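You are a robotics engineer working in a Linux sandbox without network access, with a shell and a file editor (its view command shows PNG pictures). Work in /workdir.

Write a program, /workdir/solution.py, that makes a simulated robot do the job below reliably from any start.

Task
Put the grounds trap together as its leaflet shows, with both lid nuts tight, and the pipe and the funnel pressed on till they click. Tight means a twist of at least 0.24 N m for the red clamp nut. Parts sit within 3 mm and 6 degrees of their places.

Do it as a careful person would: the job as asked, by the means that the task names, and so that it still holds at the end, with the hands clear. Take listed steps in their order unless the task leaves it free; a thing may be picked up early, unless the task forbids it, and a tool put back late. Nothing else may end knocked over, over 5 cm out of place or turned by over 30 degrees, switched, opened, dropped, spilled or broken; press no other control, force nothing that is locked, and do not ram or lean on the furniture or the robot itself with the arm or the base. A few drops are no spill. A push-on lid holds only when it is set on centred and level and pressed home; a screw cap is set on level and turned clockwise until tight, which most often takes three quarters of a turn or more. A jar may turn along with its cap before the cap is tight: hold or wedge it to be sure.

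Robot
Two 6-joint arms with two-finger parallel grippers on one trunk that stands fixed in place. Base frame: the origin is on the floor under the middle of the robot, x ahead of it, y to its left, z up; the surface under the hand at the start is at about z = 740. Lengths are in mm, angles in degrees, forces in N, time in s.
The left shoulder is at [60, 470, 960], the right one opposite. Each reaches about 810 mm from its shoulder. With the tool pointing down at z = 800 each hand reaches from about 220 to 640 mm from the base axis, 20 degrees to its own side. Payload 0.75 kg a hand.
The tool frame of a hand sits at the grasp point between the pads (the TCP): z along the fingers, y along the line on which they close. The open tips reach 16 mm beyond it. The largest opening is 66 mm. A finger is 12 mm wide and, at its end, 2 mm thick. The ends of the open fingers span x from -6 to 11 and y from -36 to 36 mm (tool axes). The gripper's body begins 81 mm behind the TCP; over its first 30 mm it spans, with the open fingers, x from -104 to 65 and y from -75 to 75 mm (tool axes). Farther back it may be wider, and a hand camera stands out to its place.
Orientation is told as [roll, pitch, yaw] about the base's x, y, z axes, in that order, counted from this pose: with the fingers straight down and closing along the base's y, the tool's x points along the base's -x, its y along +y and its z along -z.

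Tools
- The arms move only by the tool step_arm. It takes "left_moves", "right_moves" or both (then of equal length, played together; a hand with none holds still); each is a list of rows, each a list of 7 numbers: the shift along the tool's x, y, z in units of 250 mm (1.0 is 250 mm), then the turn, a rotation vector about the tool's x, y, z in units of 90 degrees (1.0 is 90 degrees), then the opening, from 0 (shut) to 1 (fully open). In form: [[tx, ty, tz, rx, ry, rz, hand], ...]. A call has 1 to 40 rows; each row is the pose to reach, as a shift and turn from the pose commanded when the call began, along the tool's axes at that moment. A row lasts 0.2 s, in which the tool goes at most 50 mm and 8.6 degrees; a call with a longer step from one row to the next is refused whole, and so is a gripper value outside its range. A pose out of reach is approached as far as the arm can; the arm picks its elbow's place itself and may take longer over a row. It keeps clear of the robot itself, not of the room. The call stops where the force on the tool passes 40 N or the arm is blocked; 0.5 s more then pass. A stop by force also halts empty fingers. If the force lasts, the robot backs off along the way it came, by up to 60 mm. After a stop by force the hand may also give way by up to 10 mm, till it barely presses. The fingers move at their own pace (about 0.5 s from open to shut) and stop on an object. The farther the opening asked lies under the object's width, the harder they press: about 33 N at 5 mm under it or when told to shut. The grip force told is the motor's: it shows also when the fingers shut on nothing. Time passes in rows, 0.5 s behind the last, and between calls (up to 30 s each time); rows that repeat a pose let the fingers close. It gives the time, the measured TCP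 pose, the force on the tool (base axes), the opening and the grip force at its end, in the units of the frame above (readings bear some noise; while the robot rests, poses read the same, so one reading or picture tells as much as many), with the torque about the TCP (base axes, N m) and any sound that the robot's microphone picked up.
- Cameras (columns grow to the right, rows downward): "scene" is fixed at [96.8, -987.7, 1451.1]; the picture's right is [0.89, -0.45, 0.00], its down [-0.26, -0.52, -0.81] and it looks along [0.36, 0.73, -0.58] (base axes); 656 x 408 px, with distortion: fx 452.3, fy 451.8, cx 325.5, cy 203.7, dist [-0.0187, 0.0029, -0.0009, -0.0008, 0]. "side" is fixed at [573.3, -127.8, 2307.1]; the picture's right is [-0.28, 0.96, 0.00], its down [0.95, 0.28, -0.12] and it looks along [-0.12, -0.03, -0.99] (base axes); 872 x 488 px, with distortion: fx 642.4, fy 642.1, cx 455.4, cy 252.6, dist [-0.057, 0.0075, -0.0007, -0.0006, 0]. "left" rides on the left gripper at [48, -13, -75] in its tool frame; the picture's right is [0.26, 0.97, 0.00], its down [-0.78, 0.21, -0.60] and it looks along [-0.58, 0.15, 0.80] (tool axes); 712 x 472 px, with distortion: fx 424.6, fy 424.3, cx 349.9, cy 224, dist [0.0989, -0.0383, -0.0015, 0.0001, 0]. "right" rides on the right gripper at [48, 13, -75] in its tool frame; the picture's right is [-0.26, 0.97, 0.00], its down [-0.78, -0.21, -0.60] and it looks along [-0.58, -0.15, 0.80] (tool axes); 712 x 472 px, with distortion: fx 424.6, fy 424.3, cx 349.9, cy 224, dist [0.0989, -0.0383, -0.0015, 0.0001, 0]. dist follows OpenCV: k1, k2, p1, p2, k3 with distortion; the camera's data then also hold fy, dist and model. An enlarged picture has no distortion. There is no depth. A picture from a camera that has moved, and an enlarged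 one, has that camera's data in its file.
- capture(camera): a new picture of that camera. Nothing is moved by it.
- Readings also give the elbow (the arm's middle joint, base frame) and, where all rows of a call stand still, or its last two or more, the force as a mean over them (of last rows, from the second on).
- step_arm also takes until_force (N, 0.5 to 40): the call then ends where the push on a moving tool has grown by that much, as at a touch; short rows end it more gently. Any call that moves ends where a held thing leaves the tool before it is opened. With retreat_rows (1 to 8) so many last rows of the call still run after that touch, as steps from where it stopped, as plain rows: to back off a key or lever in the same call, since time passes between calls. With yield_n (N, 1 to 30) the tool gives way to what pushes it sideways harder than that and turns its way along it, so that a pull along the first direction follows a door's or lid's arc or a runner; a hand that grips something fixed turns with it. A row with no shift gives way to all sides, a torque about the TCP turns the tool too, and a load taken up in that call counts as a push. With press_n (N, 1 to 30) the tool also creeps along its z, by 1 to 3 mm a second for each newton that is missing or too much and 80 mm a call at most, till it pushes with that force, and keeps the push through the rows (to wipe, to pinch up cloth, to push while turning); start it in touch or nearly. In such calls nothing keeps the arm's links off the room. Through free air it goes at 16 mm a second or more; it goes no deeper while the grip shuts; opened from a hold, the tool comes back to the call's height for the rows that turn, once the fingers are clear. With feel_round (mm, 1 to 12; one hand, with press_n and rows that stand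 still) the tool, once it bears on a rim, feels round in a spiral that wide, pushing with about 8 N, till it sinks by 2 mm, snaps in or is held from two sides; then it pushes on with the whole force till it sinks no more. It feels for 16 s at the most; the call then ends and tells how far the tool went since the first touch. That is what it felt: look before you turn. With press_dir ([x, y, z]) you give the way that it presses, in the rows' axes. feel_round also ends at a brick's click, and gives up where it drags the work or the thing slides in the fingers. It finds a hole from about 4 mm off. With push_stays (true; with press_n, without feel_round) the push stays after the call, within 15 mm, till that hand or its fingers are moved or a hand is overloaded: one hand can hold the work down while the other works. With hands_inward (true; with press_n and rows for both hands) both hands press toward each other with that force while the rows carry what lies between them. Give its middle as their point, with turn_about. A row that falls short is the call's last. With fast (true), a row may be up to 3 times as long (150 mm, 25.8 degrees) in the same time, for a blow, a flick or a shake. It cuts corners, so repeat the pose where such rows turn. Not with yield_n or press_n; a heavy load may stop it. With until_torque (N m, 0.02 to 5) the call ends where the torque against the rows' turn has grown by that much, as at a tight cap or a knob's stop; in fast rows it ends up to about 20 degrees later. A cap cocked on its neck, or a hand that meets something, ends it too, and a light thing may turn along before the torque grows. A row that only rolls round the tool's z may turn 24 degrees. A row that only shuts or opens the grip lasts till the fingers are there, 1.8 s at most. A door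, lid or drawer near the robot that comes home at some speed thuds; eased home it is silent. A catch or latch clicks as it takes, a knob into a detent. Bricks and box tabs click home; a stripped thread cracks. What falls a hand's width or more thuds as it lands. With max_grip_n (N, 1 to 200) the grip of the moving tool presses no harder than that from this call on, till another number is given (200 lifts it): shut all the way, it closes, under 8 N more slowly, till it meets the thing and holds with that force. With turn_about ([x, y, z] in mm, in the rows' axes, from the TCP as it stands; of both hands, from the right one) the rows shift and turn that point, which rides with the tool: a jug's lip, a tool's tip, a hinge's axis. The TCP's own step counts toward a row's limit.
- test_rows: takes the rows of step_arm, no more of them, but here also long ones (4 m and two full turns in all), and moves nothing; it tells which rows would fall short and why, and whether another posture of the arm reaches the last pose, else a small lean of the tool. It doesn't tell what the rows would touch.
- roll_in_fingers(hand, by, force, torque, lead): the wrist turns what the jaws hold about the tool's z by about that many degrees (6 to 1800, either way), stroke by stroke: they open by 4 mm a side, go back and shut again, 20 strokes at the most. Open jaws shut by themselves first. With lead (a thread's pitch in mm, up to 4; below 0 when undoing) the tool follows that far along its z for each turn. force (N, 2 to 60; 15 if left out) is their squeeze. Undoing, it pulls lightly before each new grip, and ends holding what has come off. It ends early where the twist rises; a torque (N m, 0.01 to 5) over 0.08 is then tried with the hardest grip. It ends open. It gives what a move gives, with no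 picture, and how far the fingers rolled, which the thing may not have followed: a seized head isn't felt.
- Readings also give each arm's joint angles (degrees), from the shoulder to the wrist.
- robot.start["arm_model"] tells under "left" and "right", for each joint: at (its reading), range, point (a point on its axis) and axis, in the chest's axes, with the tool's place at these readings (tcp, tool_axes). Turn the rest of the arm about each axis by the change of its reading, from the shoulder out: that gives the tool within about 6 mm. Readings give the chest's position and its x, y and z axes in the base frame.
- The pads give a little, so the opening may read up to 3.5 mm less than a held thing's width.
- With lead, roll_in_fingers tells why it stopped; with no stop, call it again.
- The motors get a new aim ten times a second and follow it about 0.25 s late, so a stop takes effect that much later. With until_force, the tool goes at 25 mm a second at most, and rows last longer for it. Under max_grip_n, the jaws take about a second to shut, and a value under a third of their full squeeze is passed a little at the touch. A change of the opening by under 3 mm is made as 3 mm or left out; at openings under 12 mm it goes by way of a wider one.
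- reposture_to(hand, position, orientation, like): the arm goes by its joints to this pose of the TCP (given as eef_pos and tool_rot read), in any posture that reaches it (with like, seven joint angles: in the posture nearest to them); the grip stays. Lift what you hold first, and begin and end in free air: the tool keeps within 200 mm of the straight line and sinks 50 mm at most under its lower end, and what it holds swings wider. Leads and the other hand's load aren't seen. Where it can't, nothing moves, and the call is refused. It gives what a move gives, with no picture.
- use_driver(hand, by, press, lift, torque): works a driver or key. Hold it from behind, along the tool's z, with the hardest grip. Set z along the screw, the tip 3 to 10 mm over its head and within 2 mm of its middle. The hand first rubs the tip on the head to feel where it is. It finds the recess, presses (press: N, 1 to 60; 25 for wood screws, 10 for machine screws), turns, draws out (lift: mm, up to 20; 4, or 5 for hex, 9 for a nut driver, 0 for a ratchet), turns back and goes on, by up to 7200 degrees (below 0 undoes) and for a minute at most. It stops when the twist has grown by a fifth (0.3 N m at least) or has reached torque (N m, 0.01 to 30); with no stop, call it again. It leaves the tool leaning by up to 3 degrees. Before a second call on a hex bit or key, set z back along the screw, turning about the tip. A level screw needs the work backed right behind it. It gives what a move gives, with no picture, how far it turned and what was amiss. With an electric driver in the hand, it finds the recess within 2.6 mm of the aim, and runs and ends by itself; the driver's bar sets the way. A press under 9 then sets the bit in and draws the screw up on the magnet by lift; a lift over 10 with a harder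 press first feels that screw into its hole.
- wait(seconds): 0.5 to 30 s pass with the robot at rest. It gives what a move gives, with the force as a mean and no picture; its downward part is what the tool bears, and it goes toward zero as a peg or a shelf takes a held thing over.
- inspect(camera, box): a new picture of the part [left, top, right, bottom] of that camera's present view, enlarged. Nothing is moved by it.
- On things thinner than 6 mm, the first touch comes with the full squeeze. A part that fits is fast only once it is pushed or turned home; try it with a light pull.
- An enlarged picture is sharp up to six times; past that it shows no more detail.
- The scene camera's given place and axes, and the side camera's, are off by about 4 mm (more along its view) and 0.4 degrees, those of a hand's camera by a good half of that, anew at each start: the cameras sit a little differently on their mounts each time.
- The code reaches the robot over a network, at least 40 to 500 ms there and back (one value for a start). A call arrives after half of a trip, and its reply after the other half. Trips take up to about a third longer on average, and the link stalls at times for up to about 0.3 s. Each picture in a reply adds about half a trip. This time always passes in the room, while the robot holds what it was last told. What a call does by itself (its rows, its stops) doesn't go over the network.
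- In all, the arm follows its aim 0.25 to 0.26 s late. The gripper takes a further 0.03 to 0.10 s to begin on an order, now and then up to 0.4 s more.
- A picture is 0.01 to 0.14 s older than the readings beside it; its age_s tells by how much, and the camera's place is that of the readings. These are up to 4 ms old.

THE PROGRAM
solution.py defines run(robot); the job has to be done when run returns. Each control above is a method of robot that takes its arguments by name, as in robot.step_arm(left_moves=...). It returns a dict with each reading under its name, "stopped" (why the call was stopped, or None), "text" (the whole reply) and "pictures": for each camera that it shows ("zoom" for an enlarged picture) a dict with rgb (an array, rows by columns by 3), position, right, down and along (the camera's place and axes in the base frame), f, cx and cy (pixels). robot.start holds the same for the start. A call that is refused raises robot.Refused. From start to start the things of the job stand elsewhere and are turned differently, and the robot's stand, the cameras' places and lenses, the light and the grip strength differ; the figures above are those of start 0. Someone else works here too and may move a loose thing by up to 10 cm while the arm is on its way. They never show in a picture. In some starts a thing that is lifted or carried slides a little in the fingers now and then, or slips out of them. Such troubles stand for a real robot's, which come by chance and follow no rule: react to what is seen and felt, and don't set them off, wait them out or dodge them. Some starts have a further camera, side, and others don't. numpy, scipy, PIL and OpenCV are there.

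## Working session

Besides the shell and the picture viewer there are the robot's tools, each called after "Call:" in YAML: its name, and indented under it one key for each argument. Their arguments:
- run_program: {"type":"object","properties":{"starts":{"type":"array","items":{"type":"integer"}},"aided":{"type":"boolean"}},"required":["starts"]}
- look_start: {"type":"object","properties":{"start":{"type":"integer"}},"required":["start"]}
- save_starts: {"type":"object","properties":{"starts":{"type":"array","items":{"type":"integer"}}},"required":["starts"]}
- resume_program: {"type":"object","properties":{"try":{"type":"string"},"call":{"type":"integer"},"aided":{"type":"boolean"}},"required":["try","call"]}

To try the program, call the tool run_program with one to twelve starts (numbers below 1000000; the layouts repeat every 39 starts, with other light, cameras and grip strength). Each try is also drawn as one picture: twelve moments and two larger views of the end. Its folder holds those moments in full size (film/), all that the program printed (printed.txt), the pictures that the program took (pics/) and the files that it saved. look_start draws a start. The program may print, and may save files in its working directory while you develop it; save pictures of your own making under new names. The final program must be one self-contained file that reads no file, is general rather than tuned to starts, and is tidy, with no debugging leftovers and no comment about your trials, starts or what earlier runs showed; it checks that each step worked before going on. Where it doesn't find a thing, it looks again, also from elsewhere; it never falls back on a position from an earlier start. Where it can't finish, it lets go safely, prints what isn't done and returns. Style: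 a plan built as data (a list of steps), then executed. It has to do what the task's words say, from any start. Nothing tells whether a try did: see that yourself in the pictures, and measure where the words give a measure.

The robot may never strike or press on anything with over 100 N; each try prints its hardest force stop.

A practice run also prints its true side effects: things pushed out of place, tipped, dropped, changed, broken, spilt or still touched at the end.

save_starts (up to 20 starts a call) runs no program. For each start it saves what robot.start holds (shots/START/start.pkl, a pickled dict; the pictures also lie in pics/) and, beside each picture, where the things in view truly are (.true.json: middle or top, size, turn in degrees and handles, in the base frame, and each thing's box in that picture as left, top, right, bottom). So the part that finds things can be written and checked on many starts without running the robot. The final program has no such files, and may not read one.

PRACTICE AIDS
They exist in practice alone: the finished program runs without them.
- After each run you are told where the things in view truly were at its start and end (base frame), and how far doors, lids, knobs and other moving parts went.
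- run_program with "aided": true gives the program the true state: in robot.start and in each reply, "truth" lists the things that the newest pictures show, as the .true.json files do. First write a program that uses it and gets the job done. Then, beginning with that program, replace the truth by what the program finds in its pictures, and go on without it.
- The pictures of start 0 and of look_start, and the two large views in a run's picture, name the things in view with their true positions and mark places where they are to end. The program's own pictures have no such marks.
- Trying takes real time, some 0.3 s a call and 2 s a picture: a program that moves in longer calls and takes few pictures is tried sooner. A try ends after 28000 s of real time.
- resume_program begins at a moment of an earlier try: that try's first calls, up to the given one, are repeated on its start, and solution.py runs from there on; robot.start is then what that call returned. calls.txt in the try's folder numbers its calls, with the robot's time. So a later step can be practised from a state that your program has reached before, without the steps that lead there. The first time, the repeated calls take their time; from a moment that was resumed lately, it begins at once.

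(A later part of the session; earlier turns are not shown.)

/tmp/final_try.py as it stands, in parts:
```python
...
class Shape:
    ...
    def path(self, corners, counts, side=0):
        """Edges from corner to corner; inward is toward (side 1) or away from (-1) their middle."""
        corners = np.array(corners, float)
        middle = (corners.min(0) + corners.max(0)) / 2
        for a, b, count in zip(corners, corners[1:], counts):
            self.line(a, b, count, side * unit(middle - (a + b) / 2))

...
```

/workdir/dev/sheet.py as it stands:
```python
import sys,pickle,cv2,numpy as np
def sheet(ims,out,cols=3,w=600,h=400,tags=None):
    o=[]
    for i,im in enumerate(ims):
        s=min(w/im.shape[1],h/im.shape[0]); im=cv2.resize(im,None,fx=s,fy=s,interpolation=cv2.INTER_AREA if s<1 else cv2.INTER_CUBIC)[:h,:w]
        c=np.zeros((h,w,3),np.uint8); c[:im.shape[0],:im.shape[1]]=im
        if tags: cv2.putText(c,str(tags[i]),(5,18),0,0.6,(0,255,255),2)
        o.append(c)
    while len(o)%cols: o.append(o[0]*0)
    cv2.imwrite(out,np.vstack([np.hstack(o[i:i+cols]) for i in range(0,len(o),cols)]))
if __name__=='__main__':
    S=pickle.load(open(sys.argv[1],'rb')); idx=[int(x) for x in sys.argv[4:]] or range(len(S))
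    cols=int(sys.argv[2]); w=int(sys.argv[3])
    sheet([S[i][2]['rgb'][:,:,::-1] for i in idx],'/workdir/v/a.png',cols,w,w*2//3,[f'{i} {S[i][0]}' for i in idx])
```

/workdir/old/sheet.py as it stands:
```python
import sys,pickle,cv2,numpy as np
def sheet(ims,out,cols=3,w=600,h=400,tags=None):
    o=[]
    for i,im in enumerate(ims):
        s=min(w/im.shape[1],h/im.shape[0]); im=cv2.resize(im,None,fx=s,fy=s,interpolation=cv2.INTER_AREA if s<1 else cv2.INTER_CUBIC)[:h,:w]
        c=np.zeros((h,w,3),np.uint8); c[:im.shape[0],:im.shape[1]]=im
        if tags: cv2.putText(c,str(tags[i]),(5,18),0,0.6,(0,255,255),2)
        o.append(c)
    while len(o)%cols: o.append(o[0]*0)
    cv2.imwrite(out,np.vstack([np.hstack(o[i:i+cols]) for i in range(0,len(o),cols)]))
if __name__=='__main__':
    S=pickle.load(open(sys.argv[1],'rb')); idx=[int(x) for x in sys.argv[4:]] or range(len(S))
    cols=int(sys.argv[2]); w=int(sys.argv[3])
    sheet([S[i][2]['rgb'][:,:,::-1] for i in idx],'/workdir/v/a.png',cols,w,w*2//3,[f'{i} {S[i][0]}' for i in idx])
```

View /workdir/v/a.png

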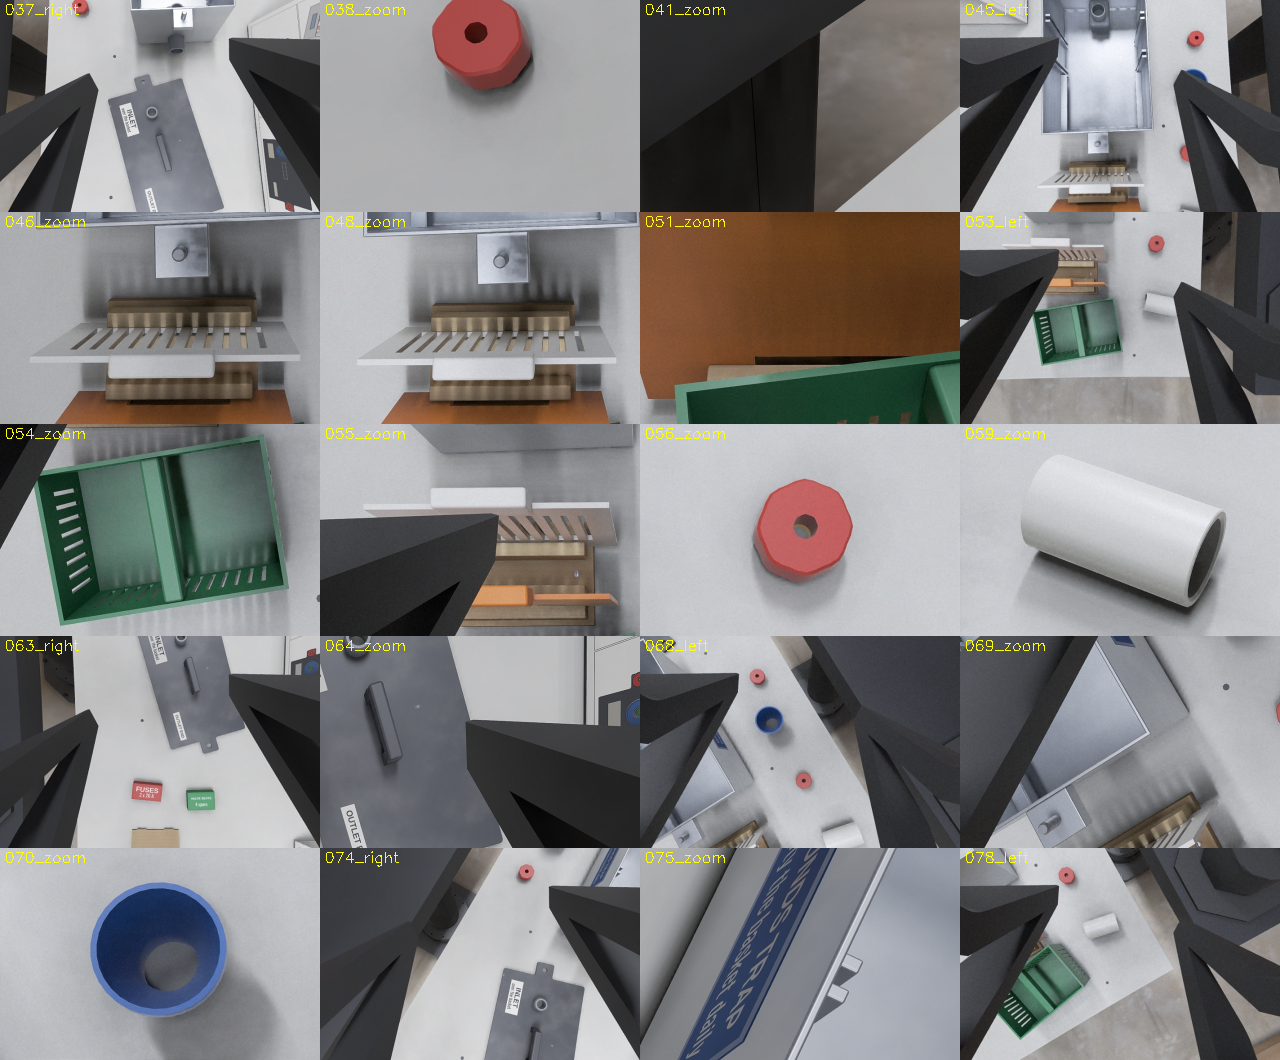

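```bash
cd /workdir && cat dev/hook.py | cut -c1-220; ls dev
```

```text
# ---------------- dev hooks (never part of the final program) ----------------
import pickle as _pk, time as _tm, os as _os, traceback as _tb
np.set_printoptions(precision=1, suppress=True, linewidth=220)


class Spy:
    def __init__(s, robot, calls=0):
        s._r, s.start, s.Refused, s.calls, s.log, s.truth, s.pics = robot, robot.start, robot.Refused, calls, [], {}, 0
        s.note(robot.start)

    def note(s, reply):
        seen = {}
        for t in reply.get('truth') or []:
            seen[t['name']] = seen.get(t['name'], 0) + 1
            s.truth[t['name'], seen[t['name']]] = t

    def __getattr__(s, name):
        if name.startswith('_'):

        def call(**kw):
            reply = getattr(s._r, name)(**kw)
            s.calls += 1
            s.pics += name in ('capture', 'inspect')
            s.note(reply)
            s.log.append((s.calls, name, kw, {k: v for k, v in reply.items() if k != 'pictures'}))
            return reply
        return call

    def __getstate__(s):
        return {'calls': s.calls, 'truth': s.truth, 'pics': s.pics}

    def __setstate__(s, d):
        s.__dict__.update(d)


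_learn, _fric = Friction.learn, []
def _learn_spy(self, loads, way, error):
    _fric.append((id(self), loads, way, error, self.offset(loads, way)))
    _learn(self, loads, way, error)
Friction.learn = _learn_spy

_observe, CELL = Beliefs.observe, [None]
def _overlay(view, bodies, screens):
    im = view.rgb[:, :, ::-1].copy()
    cs, _ = cv2.findContours(1 - view.free, cv2.RETR_LIST, cv2.CHAIN_APPROX_NONE)
    cv2.drawContours(im, cs, -1, (255, 0, 255), 1)
    for b in bodies:
        t = Trace(view, b, screens)
        if len(t.points):
            t.search(1.2)
            for p, n, q in zip(t.pixels, t.normals, t.odds(0.25)[1].max(1)):
                d = np.array([-n[1], n[0]]) * 2
                cv2.line(im, tuple(np.rint((p - d) * 16).astype(int)), tuple(np.rint((p + d) * 16).astype(int)), (0, 200, 0) if q > 0.3 else (0, 0, 255), 1, cv2.LINE_AA, 4)
    return im


def _observe_spy(self, views, bodies, screens):
    cell = CELL[0]
    n = cell.robot.calls
    _os.makedirs('look', exist_ok=True)
    slim = []
    for v in views:
        c = object.__new__(View); c.__dict__.update({k: x for k, x in v.__dict__.items() if k not in ('tones', '_slopes')}); slim.append(c)
    _pk.dump((cell, slim, bodies, screens), open(f'look/{n:03d}.pkl', 'wb'))
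    before = [b.locate()[0] for b in bodies]
    seen = {(v, b): Trace(v, b, screens).seen for v in views for b in bodies}
    t0 = _tm.process_time()
    m = _observe(self, views, bodies, screens)
    text = []
    for b, T in zip(bodies, before):
        g = gap(T, b.T)
        text.append('%s %s d%.1f/%.1f' % (b.name[:6], ','.join('%.2f(%d)' % (m.get((v, b), 0), seen[v, b]) for v in views), norm(g[0]), norm(g[1])))
    dbg('look %.1fs' % (_tm.process_time() - t0), ' | '.join(text))
    cv2.imwrite(f'look/{n:03d}.jpg', np.hstack([cv2.resize(_overlay(v, bodies, screens), (712, 472)) for v in views]), [1, 92])
    return m
Beliefs.observe = _observe_spy


def dbg(*a):
    with open('dbg.txt', 'a') as f:
        print('[%d]' % CELL[0].robot.calls, *a, file=f)


def checkpoint(cell, tag):
    _pk.dump(cell, open(f'cp_{cell.robot.calls:03d}.pkl', 'wb'))
    dbg('== checkpoint', tag, 't=%.0f' % max(a.reply['time'] for a in cell.arms.values()), 'pics', cell.robot.pics)


def restore(robot, path):
    cell = _pk.load(open(path, 'rb'))
    old = cell.robot
    spy = Spy(robot, old.calls); spy.truth, spy.pics = old.truth, old.pics
    cell.robot = spy
    for a in cell.arms.values():
        a.robot = spy
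    CELL[0] = cell
    for a in cell.arms.values():
        d = np.array(robot.start[a.name + '_eef_pos']) - a.reply[a.name + '_eef_pos'], robot.start[a.name + '_opening'] - a.opening
        dbg('restored', a.name, *d)
        assert norm(d[0]) < 8 and abs(d[1]) < 3, 'replay diverged'
        a.read(robot.start)
    return cell


def finish_log():
    _pk.dump((CELL[0].robot.log, _fric), open('log.pkl', 'wb'))


NAMES = {'grounds trap tank': 'tank', 'strainer basket': 'basket', 'trap lid': 'lid', 'white standpipe': 'standpipe', 'blue inlet funnel': 'funnel',
         'white baffle': 'white baffle', 'orange baffle': 'orange baffle', 'red clamp nut': 'nut'}


def tru(cell, part):
    """Truth of a part in the tank's true frame (aided runs only)."""
    tr = cell.robot.truth
    tank = next((t for t in tr.values() if t['name'] == 'grounds trap tank'), None)
    out = []
    for t in tr.values():
        if tank and NAMES.get(t['name']) and part.name.endswith(NAMES[t['name']]):
            p = apply(inv(flat(*tank['centre'][:2], TABLE, tank['yaw'])), t['centre'])
            out.append('TRUE %s yaw %.1f tilt %.1f' % (p, wrap(t['yaw'] - tank['yaw']), t.get('tilt', -1)))
    return ' '.join(out)


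def txt(arm):
    return [l[:200] for l in arm.reply['text'].split('\n') if not l.startswith(('left_', 'right_', 'chest', 'time', 'stops so', 'left joints', 'right joints'))]


_cell_init, _run = Cell.__init__, run
def _cell_spy(self, robot):
    CELL[0] = self
    _cell_init(self, robot)
Cell.__init__ = _cell_spy

_carry_out = carry_out
def carry_out(cell, *a):
    checkpoint(cell, 'step %s' % (a,))
    return _carry_out(cell, *a)


def guarded(f, *a):
    try:
        f(*a)
    except SystemExit:
        pass
    except BaseException:
        dbg(_tb.format_exc()); print(_tb.format_exc()[-600:])
    finally:
        c = CELL[0]
        dbg('END', 't=%.0f' % max(a.reply['time'] for a in c.arms.values()), 'pics', c.robot.pics, 'cpu %.0f' % _tm.process_time())
        finish_log()


def run(robot):
    guarded(_run, Spy(robot))
ed.py
fake.py
fakeall.sh
fakecp.py
head.py
hook.py
joints.py
leaf.py
leaflets.pkl
lg.py
lib.py
lk.py
lt.py
mk.sh
plans.py
resid.py
sheet.py
strip.py
t_cal.py
t_cmd.py
t_line.py
truth.py
x_hand.py
x_leaf.py
x_nut.py
x_servo.py
```

View /workdir/runs/043_start2043/film.png

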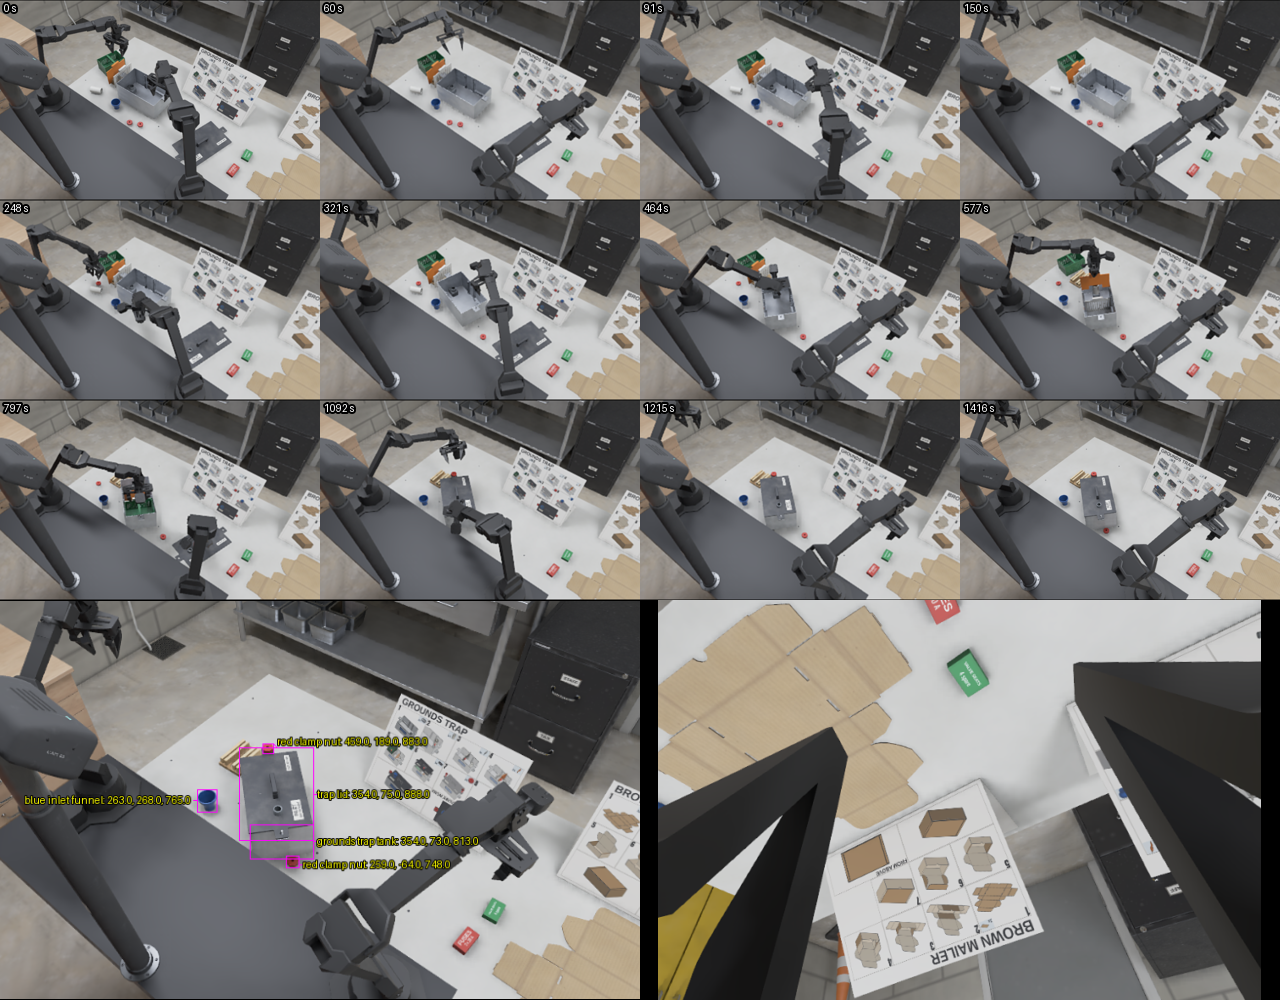

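```bash
cd /workdir && awk '$2>960' runs/043_start2043/calls.txt | awk '{printf "%s:%d:%s ", $1,$2,substr($4,1,4)}'; echo; ls runs/043_start2043/pics/*.png | xargs -n1 basename | tail -75 | tr '\n' ' '
```

```text
367:961:step 368:970:step 369:974:step 370:980:step 371:982:step 372:982:repo 373:985:step 374:990:step 375:991:step 376:994:step 377:995:repo 378:996:step 379:996:insp 380:997:insp 381:1002:step 382:1002:capt 383:1004:step 384:1006:step 385:1008:step 386:1009:step 387:1012:step 388:1020:step 389:1023:step 390:1025:step 391:1029:step 392:1029:insp 393:1029:insp 394:1032:step 395:1032:insp 396:1032:insp 397:1034:step 398:1035:step 399:1037:step 400:1038:step 401:1040:step 402:1041:step 403:1044:step 404:1044:insp 405:1044:insp 406:1055:step 407:1056:repo 408:1056:insp 409:1057:insp 410:1058:step 411:1060:step 412:1062:step 413:1065:step 414:1065:insp 415:1065:insp 416:1071:step 417:1071:insp 418:1071:insp 419:1073:step 420:1075:step 421:1076:step 422:1079:step 423:1079:insp 424:1079:insp 425:1091:step 426:1092:repo 427:1092:insp 428:1093:insp 429:1095:step 430:1097:step 431:1097:step 432:1100:step 433:1100:repo 434:1104:step 435:1106:step 436:1106:insp 437:1106:capt 438:1111:step 439:1111:insp 440:1111:insp 441:1113:step 442:1114:step 443:1116:step 444:1117:step 445:1120:step 446:1120:insp 447:1120:insp 448:1125:step 449:1126:repo 450:1126:insp 451:1126:insp 452:1127:step 453:1130:step 454:1131:step 455:1134:step 456:1134:insp 457:1134:insp 458:1137:step 459:1137:insp 460:1137:insp 461:1139:step 462:1141:step 463:1144:step 464:1144:insp 465:1144:insp 466:1147:step 467:1149:step 468:1150:step 469:1151:step 470:1152:repo 471:1156:step 472:1158:step 473:1159:insp 474:1159:capt 475:1162:step 476:1162:insp 477:1162:capt 478:1165:step 479:1166:step 480:1169:step 481:1169:insp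 482:1169:capt 483:1177:step 484:1178:repo 485:1178:insp 486:1178:capt 487:1179:step 488:1182:step 489:1189:step 490:1195:step 491:1197:step 492:1198:step 493:1199:step 494:1202:step 495:1203:repo 496:1207:step 497:1210:step 498:1210:capt 499:1214:step 500:1218:step 501:1218:capt 502:1221:step 503:1221:capt 504:1222:insp 505:1225:step 506:1228:step 507:1228:capt 508:1229:insp 509:1234:step 510:1235:capt 511:1237:step 512:1239:step 513:1240:step 514:1241:step 515:1244:step 516:1251:step 517:1259:step 518:1260:step 519:1264:step 520:1266:step 521:1267:insp 522:1267:insp 523:1270:step 524:1270:insp 525:1270:insp 526:1272:step 527:1274:step 528:1275:step 529:1277:step 530:1278:step 531:1280:step 532:1282:step 533:1283:insp 534:1283:insp 535:1288:step 536:1289:step 537:1290:step 538:1291:repo 539:1295:step 540:1296:step 541:1301:step 542:1302:step 543:1305:step 544:1306:repo 545:1307:step 546:1307:insp 547:1307:insp 548:1312:step 549:1312:insp 550:1312:insp 551:1318:step 552:1320:step 553:1320:insp 554:1321:insp 555:1324:step 556:1325:insp 557:1325:insp 558:1330:step 559:1333:step 560:1335:step 561:1336:capt 562:1337:insp 563:1369:step 564:1370:capt 565:1371:insp 566:1375:step 567:1378:step 568:1379:capt 569:1382:step 570:1382:capt 571:1382:insp 572:1415:step 
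389_zoom.png 390_zoom.png 391_zoom.png 392_zoom.png 395_zoom.png 396_zoom.png 425_zoom.png 426_zoom.png 428_right.png 438_zoom.png 439_zoom.png 441_zoom.png 442_zoom.png 451_zoom.png 452_zoom.png 455_zoom.png 456_zoom.png 461_zoom.png 462_zoom.png 464_zoom.png 465_zoom.png 470_zoom.png 471_zoom.png 475_zoom.png 476_zoom.png 484_zoom.png 485_right.png 487_zoom.png 488_zoom.png 494_zoom.png 495_zoom.png 498_zoom.png 499_zoom.png 504_zoom.png 505_zoom.png 507_zoom.png 508_zoom.png 512_zoom.png 513_zoom.png 522_zoom.png 523_right.png 525_zoom.png 526_right.png 530_zoom.png 531_right.png 534_zoom.png 535_right.png 547_right.png 551_left.png 553_left.png 554_zoom.png 557_right.png 558_zoom.png 560_right.png 571_zoom.png 572_zoom.png 574_zoom.png 575_zoom.png 584_zoom.png 585_zoom.png 597_zoom.png 598_zoom.png 600_zoom.png 601_zoom.png 604_zoom.png 605_zoom.png 607_zoom.png 608_zoom.png 612_right.png 613_zoom.png 616_right.png 617_zoom.png 620_left.png 622_left.png 623_zoom.png 
```

```bash
cd /workdir && timeout 60 python3 - <<'E'
import glob,cv2,numpy as np,sys
sys.path.insert(0,'dev')
from sheet import sheet
ns=[441,442,451,452,455,456,464,465,470,471,475,476,487,488,494,495,498,499,507,508,512,513,534,535]
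fs=[glob.glob(f'/workdir/runs/043_start2043/pics/{n}_*.png')[0] for n in ns]
sheet([cv2.imread(f) for f in fs],'v/a.png',4,380,252,ns)
E
```

```text
(no output)
```

View /workdir/v/a.png

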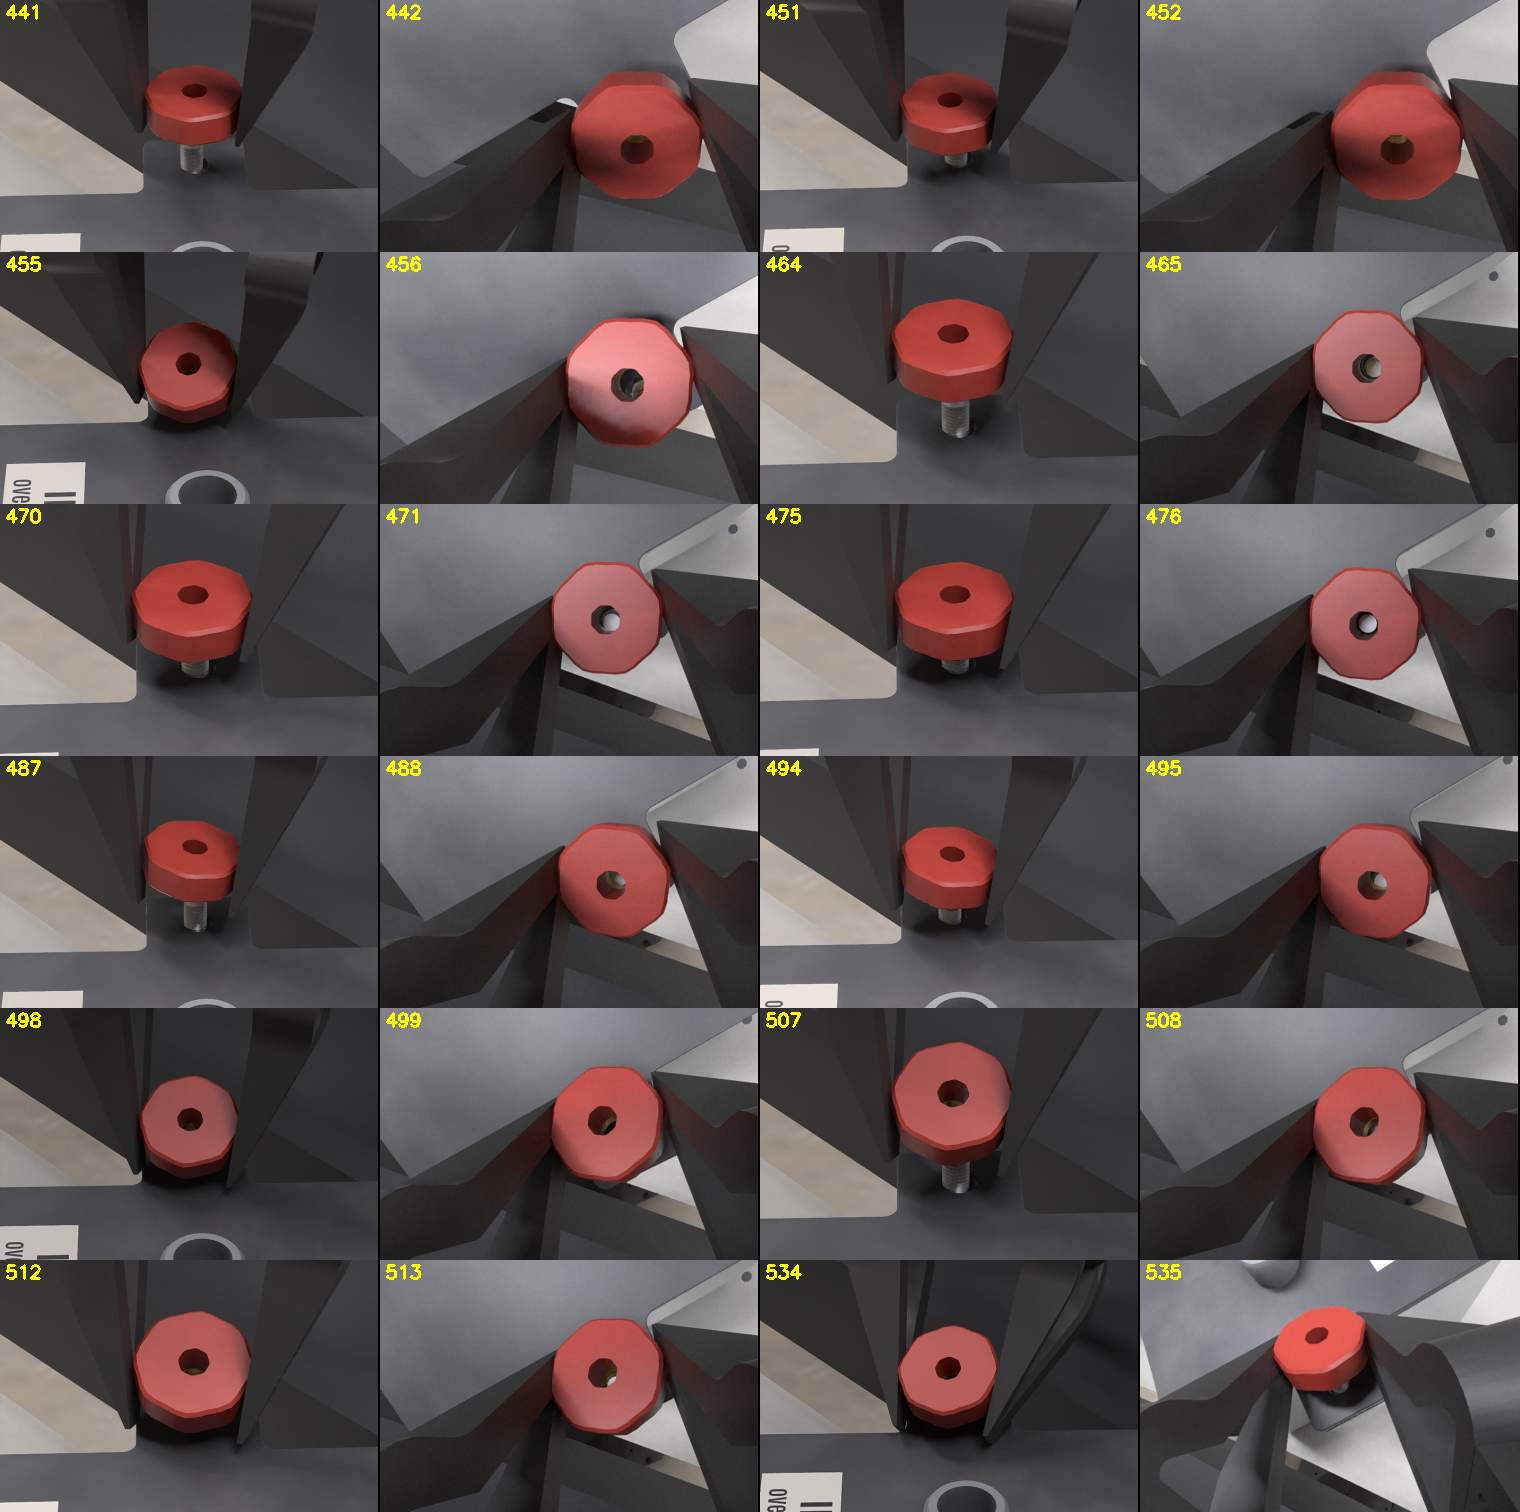

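```bash
cd /workdir && timeout 60 python3 - <<'E'
import glob,cv2,numpy as np,sys
sys.path.insert(0,'dev')
from sheet import sheet
ns=[547,557,558,560,571,572,574,575,584,585,597,598,600,601,617,623]
fs=[glob.glob(f'/workdir/runs/043_start2043/pics/{n}_*.png')[0] for n in ns]
sheet([cv2.imread(f) for f in fs],'v/a.png',4,380,252,ns)
E
grep -h -E "lowered (first|second) nut|felt (first|second) nut|nut seen|first turn" runs/04[0-2]*/dbg.txt runs/03[4-8]*/dbg.txt | sed -e 's/TRUE.*TRUE/TT/' | cut -c1-150 | head -150
```

```text
[380] lowered first nut [-0.2 -1.3  7.   0.3  0.2 -0. ] F [-1.9 -0.2 -0.5] TT [-118.4 -179.7    8. ] yaw 12.0 tilt 0.0
[382] nut seen [ 0.4 -1.5  7. ]
[383] first turn -143 165 [-0.5 -1.   5.3] F [-1.6  2.8  3.3] [0.27, -0.04, 0.04] [] TT [-118.4 -179.7    8. ] yaw 12.0 tilt 0.0
[431] lowered second nut [-0.5  0.1  6.  -0.1  0.2 -0.1] F [-0.4  0.3 -1.2] TT [-155.6    1.3  150. ] yaw 58.0 tilt 0.0
[433] nut seen [ 0.3 -0.4  6.1]
[434] first turn -146 165 [-1.2  0.4  4.4] F [-1.5 -0.8  0.7] [0.31, 0.08, 0.04] [] TT [-155.6    1.3  149. ] yaw 107.0 tilt 0.0
[339] lowered first nut [-0.6 -0.6  6.7 -0.2 -0.2 -0.2] F [-1.8  1.3  5.9] TT [ 59.1 240.2   8. ] yaw 173.0 tilt 0.0
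[341] nut seen [ 0.4 -0.1  6.5]
[342] first turn -146 165 [-0.1  0.5  5.6] F [-2.9  1.6  3.6] [-0.11, 0.1, 0.04] [] TT [ 59.1 240.2   8. ] yaw 173.0 tilt 0.0
[388] lowered second nut [-1.2 -0.1  7.6  0.6  0.3 -0. ] F [ 0.2  0.6 -5.7] TT [-156.     0.4  150. ] yaw -161.0 tilt 0.0
[390] nut seen [-0.5 -0.3  7.2]
[391] first turn -137 166 [-1.1 -0.7  5.7] F [-3.6  2.4 10.8] [0.14, -0.07, 0.04] [] TT [-156.     0.4  150. ] yaw -106.0 tilt 0.0
[343] lowered first nut [-0.8  1.9  6.8 -0.8  0.8  0.2] F [-2.1 -1.3  5.8] TT [-289.7  -98.7    8. ] yaw -145.0 tilt 0.0
[345] nut seen [-0.5 -0.1  6.3]
[346] first turn -139 165 [-1.4  2.1  5.5] F [-2.5 -3.4  7.2] [-0.03, 0.31, 0.02] [] TT [-289.7  -98.7    8. ] yaw -145.0 tilt 0.0
[396] lowered second nut [ 0.6 -0.1  7.2  0.3  0.4 -0.4] F [-0.9  2.7  3.2] TT [-156.8    0.6  150. ] yaw -75.0 tilt 0.0
[398] nut seen [-0.2 -0.2  7.1]
[399] first turn -136 165 [0.4 0.7 5.9] F [-2.5  2.6  7.1] [0.13, 0.0, 0.05] [] TT [-156.8    0.6  149. ] yaw -16.0 tilt 0.0
[328] lowered first nut [ 0.9  0.2  6.6 -0.4  0.2 -0.6] F [-1.  -0.8 -3. ] TT [-335.3   88.4    8. ] yaw -118.0 tilt 0.0
[330] nut seen [ 0.2 -0.8  6.7]
[331] first turn -138 165 [0.6 1.2 5.2] F [-1.1 -0.7  3. ] [-0.21, -0.26, 0.06] [] TT [-335.3   88.4    8. ] yaw -118.0 tilt 0.0
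[378] lowered second nut [-0.1 -0.5  7.5  0.9  1.  -0. ] F [ 1.4 -0.2 -2.9] TT [-156.2   -1.2  150. ] yaw 90.0 tilt 0.0
[380] nut seen [-0.9  0.2  7.2]
[381] first turn -127 165 [-0.7 -0.7  6.1] F [ 0.9 -0.5  3.4] [0.4, -0.16, 0.01] [] TT [-156.2   -1.2  150. ] yaw 157.0 tilt 0.0
[586] lowered first nut [ 0.2 -0.7  6.9  0.5  0.7 -0.1] F [-0.6  0.4  3. ] TT [-156.   -1.  150.] yaw -56.0 tilt 0.0
[588] nut seen [-0.1  0.   6.5]
[589] first turn -147 165 [-0.5 -1.2  4.6] F [-1.6  1.1  6.3] [0.18, -0.14, 0.04] [] TT [-156.   -1.  149.] yaw -7.0 tilt 0.0
[635] lowered second nut [-0.1  0.2  6.3  0.2  0.2  0.1] F [-1.5 -0.4 -0.5] TT [-156.   -1.  143.] yaw -66.0 tilt 0.0
[637] nut seen [-0.3 -0.1  6. ]
[638] first turn -146 165 [0.4 0.4 4.7] F [-0.9 -2.7  4.4] [-0.28, -0.14, 0.06] [] TT [-156.   -1.  143.] yaw -66.0 tilt 0.0
[396] lowered first nut [ 0.9 -0.6  7.3  0.3  0.2 -0.5] F [ 0.1 -0.8 -3.5] TT [341.1 103.2   8. ] yaw -8.0 tilt 0.0
[398] nut seen [0.3 0.  7.2]
[399] first turn -141 165 [1.6 2.3 5.1] F [-0.5 -0.5  3.7] [0.16, -0.1, 0.05] [] TT [341.1 103.2   8. ] yaw -8.0 tilt 0.0
[445] lowered second nut [ 0.1 -0.   5.4 -1.3  1.3 -0.1] F [-0.7 -0.8 -2.4] TT [155.7   1.3 150. ] yaw 78.0 tilt 0.0
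[447] nut seen [ 0.4 -0.7  5.7]
[448] first turn -136 165 [-0.5  1.2  4.3] F [-2.8 -3.1 12. ] [-0.13, -0.03, 0.01] [] TT [155.7   1.3 149. ] yaw 143.0 tilt 0.0
[378] lowered first nut [-0.6  0.3  9.5 -0.5  0.4  0.3] F [-0.1 -1.9 -0.6] TT [227.4 156.9   8. ] yaw -79.0 tilt 0.0
[380] nut seen [-2.1  0.7  9.6]
[381] felt first nut [-3.7  4.3  9.2 -0.2  0.5 -0.9] F [-3.9 -4.2  8. ] ['the right tool went since the first touch: [-3.2, 2.9, -0.3]'] TT [227.4 156
[384] nut seen [-4.8  5.3  9.6]
[403] lowered first nut [ 0.9 -0.9  5.9 -1.   0.5 -0.2] F [1.1 0.6 0.4] TT [227.4 156.9   8. ] yaw -79.0 tilt 0.0
[405] nut seen [-0.6 -0.6  5.8]
[406] first turn -145 165 [ 1.4 -0.5  2.2] F [-2.4 -3.8  6.5] [-0.11, -0.14, 0.02] [] TT [227.4 156.9   8. ] yaw -79.0 tilt 0.0
[452] lowered second nut [-0.6 -1.   7.3  0.4  1.  -0.3] F [ 1.4 -1.5 -3.2] TT [155.8  -0.5 150. ] yaw 147.0 tilt 0.0
[454] nut seen [-0.  -0.9  7.4]
[455] first turn -140 165 [ 0.9 -0.3  5.4] F [ 1.2 -0.5  7.7] [0.34, 0.01, 0.03] [] TT [155.8  -0.5 149. ] yaw -157.0 tilt 0.0
[460] lowered first nut [ 0.2 -0.   7.3  0.8  0.7  0.4] F [ 0.6 -0.8  0.4] TT [242.7  71.5   8. ] yaw -78.0 tilt 0.0
[462] nut seen [-0.6 -0.1  7.1]
[463] first turn -145 165 [-0.2  0.4  5.3] F [-1.3  2.2  9.1] [0.27, -0.02, 0.02] [] TT [242.7  71.5   8. ] yaw -78.0 tilt 0.0
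[511] lowered second nut [ 0.4  0.3  5.3 -0.2  0.2  0.5] F [-2.3 -2.4  2.9] TT [156.1  -0.6 150. ] yaw -154.0 tilt 0.0
[513] nut seen [ 0.9 -0.3  5.2]
[514] first turn -135 165 [ 0.4 -0.1  3.7] F [ 0.3 -0.4 -0.7] [-0.16, 0.1, 0.03] [] TT [156.1  -0.6 149. ] yaw -93.0 tilt 0.0
[343] lowered first nut [ 0.1  0.5  6.4  0.8  0.5 -0. ] F [ 0.1 -0.7  3.6] TT [-156.    0.  150.] yaw -97.0 tilt 0.0
[345] nut seen [-0.4  0.2  6.3]
[346] first turn -142 165 [1.5 2.1 4.9] F [ 2.3 -2.1  3. ] [0.08, 0.07, 0.05] [] TT [-156.    0.  149.] yaw -44.0 tilt 0.0
[392] lowered second nut [-0.7  0.3  6.2 -0.6  0.6  0.1] F [0.5 0.  3. ] TT [-156.    0.  143.] yaw -108.0 tilt 0.0
[394] nut seen [ 0.  -0.3  6. ]
[395] first turn -148 165 [-0.4  0.4  5.5] F [-0.2 -1.9  1.6] [0.22, 0.26, 0.02] [] TT [-156.    0.  143.] yaw -108.0 tilt 0.0
[286] lowered first nut [-0.2 -0.6  7.1 -1.  -0.5  0.1] F [ 2.  -2.3  7.2] TT [156.6  -0.6 150. ] yaw 50.0 tilt 0.0
[288] nut seen [ 0.3 -1.   7.1]
[289] first turn -138 165 [-0.1 -1.5  5.5] F [-1.   3.3  7.6] [0.0, 0.21, 0.04] [] TT [156.6  -0.6 149. ] yaw 110.0 tilt 0.0
[334] lowered second nut [ 0.5 -1.4  6.5  0.1  0.5 -0. ] F [-1.6  0.5  2.8] TT [156.1   0.3 143. ] yaw 22.0 tilt 0.0
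[336] nut seen [ 0.2 -0.5  6.6]
[337] first turn -148 165 [ 0.8 -1.1  4.3] F [-5.1  2.8 14.4] [0.13, 0.09, 0.04] [] TT [156.1   0.3 143. ] yaw 22.0 tilt 0.0
[351] lowered first nut [ 2.2 -1.2  5.1 -0.9  0.4  0.2] F [  1.4   0.5 -10.8] TT [-156.     1.3  150. ] yaw 155.0 tilt 0.0
[353] nut seen [ 1.1 -0.8  5.6]
[354] first turn -136 165 [ 2.9 -1.2  4.1] F [ 1.7 -0.7  0.7] [0.24, 0.36, 0.03] [] TT [-156.     1.3  150. ] yaw -149.0 tilt 0.0
[399] lowered second nut [-0.  -0.1  7.1  1.3  1.  -0.2] F [-0.1 -1.2 -5.8] TT [-156.     1.3  143. ] yaw 79.0 tilt 0.0
[401] nut seen [0.3 0.4 6.4]
[402] first turn -138 165 [-0.6  0.1  5.4] F [ 0.7 -1.4  1. ] [0.27, -0.28, 0.01] [] TT [-156.     1.3  143. ] yaw 79.0 tilt 0.0
[374] lowered first nut [0.6 0.2 6.8 0.7 0.3 0. ] F [-2.3  1.9  3.9] TT [-156.2   -0.   150. ] yaw 79.0 tilt 0.0
[376] nut seen [-0.3 -0.4  7. ]
[377] first turn -146 165 [0.1 1.1 5.8] F [ 0.  -0.3 -0.1] [0.07, 0.11, 0.03] [] TT [-156.2   -0.   149. ] yaw 129.0 tilt 0.0
[422] lowered second nut [ 0.9  0.3  4.6 -0.6  0.3 -0.5] F [-1.4 -2.6  1.4] TT [-156.2   -0.   143. ] yaw 68.0 tilt 0.0
[424] nut seen [ 1.5 -0.7  4.9]
[425] first turn -140 165 [-0.1  1.1  4. ] F [-5.6 -3.4 14.4] [-0.15, 0.19, 0.02] [] TT [-156.2   -0.   143. ] yaw 68.0 tilt 0.0
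[361] lowered first nut [ 2.5 -2.1  7.2  0.  -0.1  0. ] F [-1.1  1.   3.1] TT [ -81.1 -215.     8. ] yaw -127.0 tilt 0.0
[363] nut seen [ 2.  -1.2  7.3]
[364] first turn -148 165 [ 2.4 -1.7  5.6] F [-3.1  1.3  8.4] [0.11, -0.07, 0.05] [] TT [ -81.1 -215.     8. ] yaw -127.0 tilt 0.0
[414] lowered second nut [ 1.7 -0.1  6.6  0.7 -0.5 -0.4] F [1.5 3.7 3.7] TT [-156.3    0.7  150. ] yaw 98.0 tilt 0.0
[416] nut seen [ 1.3 -1.   6.4]
[417] first turn -157 165 [1.6 0.4 4.8] F [-2.  -4.7  8.8] [-0.23, -0.09, 0.03] [] TT [-156.3    0.7  149. ] yaw 140.0 tilt 0.0
[421] lowered first nut [ 0.5  0.5  7.8 -0.8  0.5  0.2] F [-0.3  0.4  0.4] TT [154.1  -3.8 154. ] yaw -178.0 tilt 0.0
[423] nut seen [-0.1  1.2  7.8]
[424] first turn -138 165 [2.3 0.4 4.5] F [3.5 1.2 1.3] [0.01, 0.34, 0.02] [] TT [155.3  -1.8 150. ] yaw -122.0 tilt 0.0
[476] lowered second nut [ 0.4  0.3  6.7  0.6  0.9 -0.7] F [-1.7  1.2  5.9] TT [156.2  -1.9 143. ] yaw -66.0 tilt 0.0
[478] nut seen [0.6 0.4 6.6]
[479] first turn -142 165 [0.6 1.4 5.5] F [-2.9  4.5 12.6] [0.33, -0.11, 0.03] [] TT [156.2  -1.9 143. ] yaw -66.0 tilt 0.0
[291] lowered first nut [-0.3 -1.1  7.4 -0.1 -0.2  0. ] F [ 0.6 -0.1  7.9] TT [155.3   0.3 150. ] yaw 59.0 tilt 0.0
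[293] nut seen [ 0.  -0.8  7.2]
[294] first turn -146 165 [-1.2 -1.9  5.4] F [-1.2  3.2  0.6] [-0.16, 0.28, 0.04] [] TT [155.3   0.3 149. ] yaw 107.0 tilt 0.0
[357] lowered second nut [ 0.5 -1.9  7.6  0.6  1.1  0.4] F [-2.9  1.2  5. ] TT [155.8   1.1 143. ] yaw 47.0 tilt 0.0
[359] nut seen [ 0.1 -0.9  7.2]
[360] first turn -141 165 [ 0.2 -2.4  6.2] F [-3.7  3.6 12.3] [0.1, -0.02, 0.05] [] TT [155.8   1.1 143. ] yaw 47.0 tilt 0.0
[453] lowered first nut [ 1.1  0.6  6.3 -0.   0.  -0.1] F [-1.1 -0.8  4.4] TT [157.    0.3 150. ] yaw 13.0 tilt 0.0
[455] nut seen [-0.3 -0.2  6.2]
[456] first turn -148 165 [1.6 0.6 5.4] F [-1.4 -3.2  1.4] [-0.13, -0.2, 0.0] [] TT [157.    0.3 149. ] yaw 61.0 tilt 0.0
[508] lowered second nut [ 0.1 -0.7  6.8  0.2  0.4 -0.2] F [-1.5 -1.2  1.7] TT [155.6   0.7 143. ] yaw 0.0 tilt 0.0
[510] nut seen [-0.   0.1  6.3]
[511] first turn -141 165 [ 1.1 -1.   5.4] F [-0.4  0.5 16.3] [0.14, 0.2, 0.06] [] TT [155.6   0.7 143. ] yaw 0.0 tilt 0.0
```

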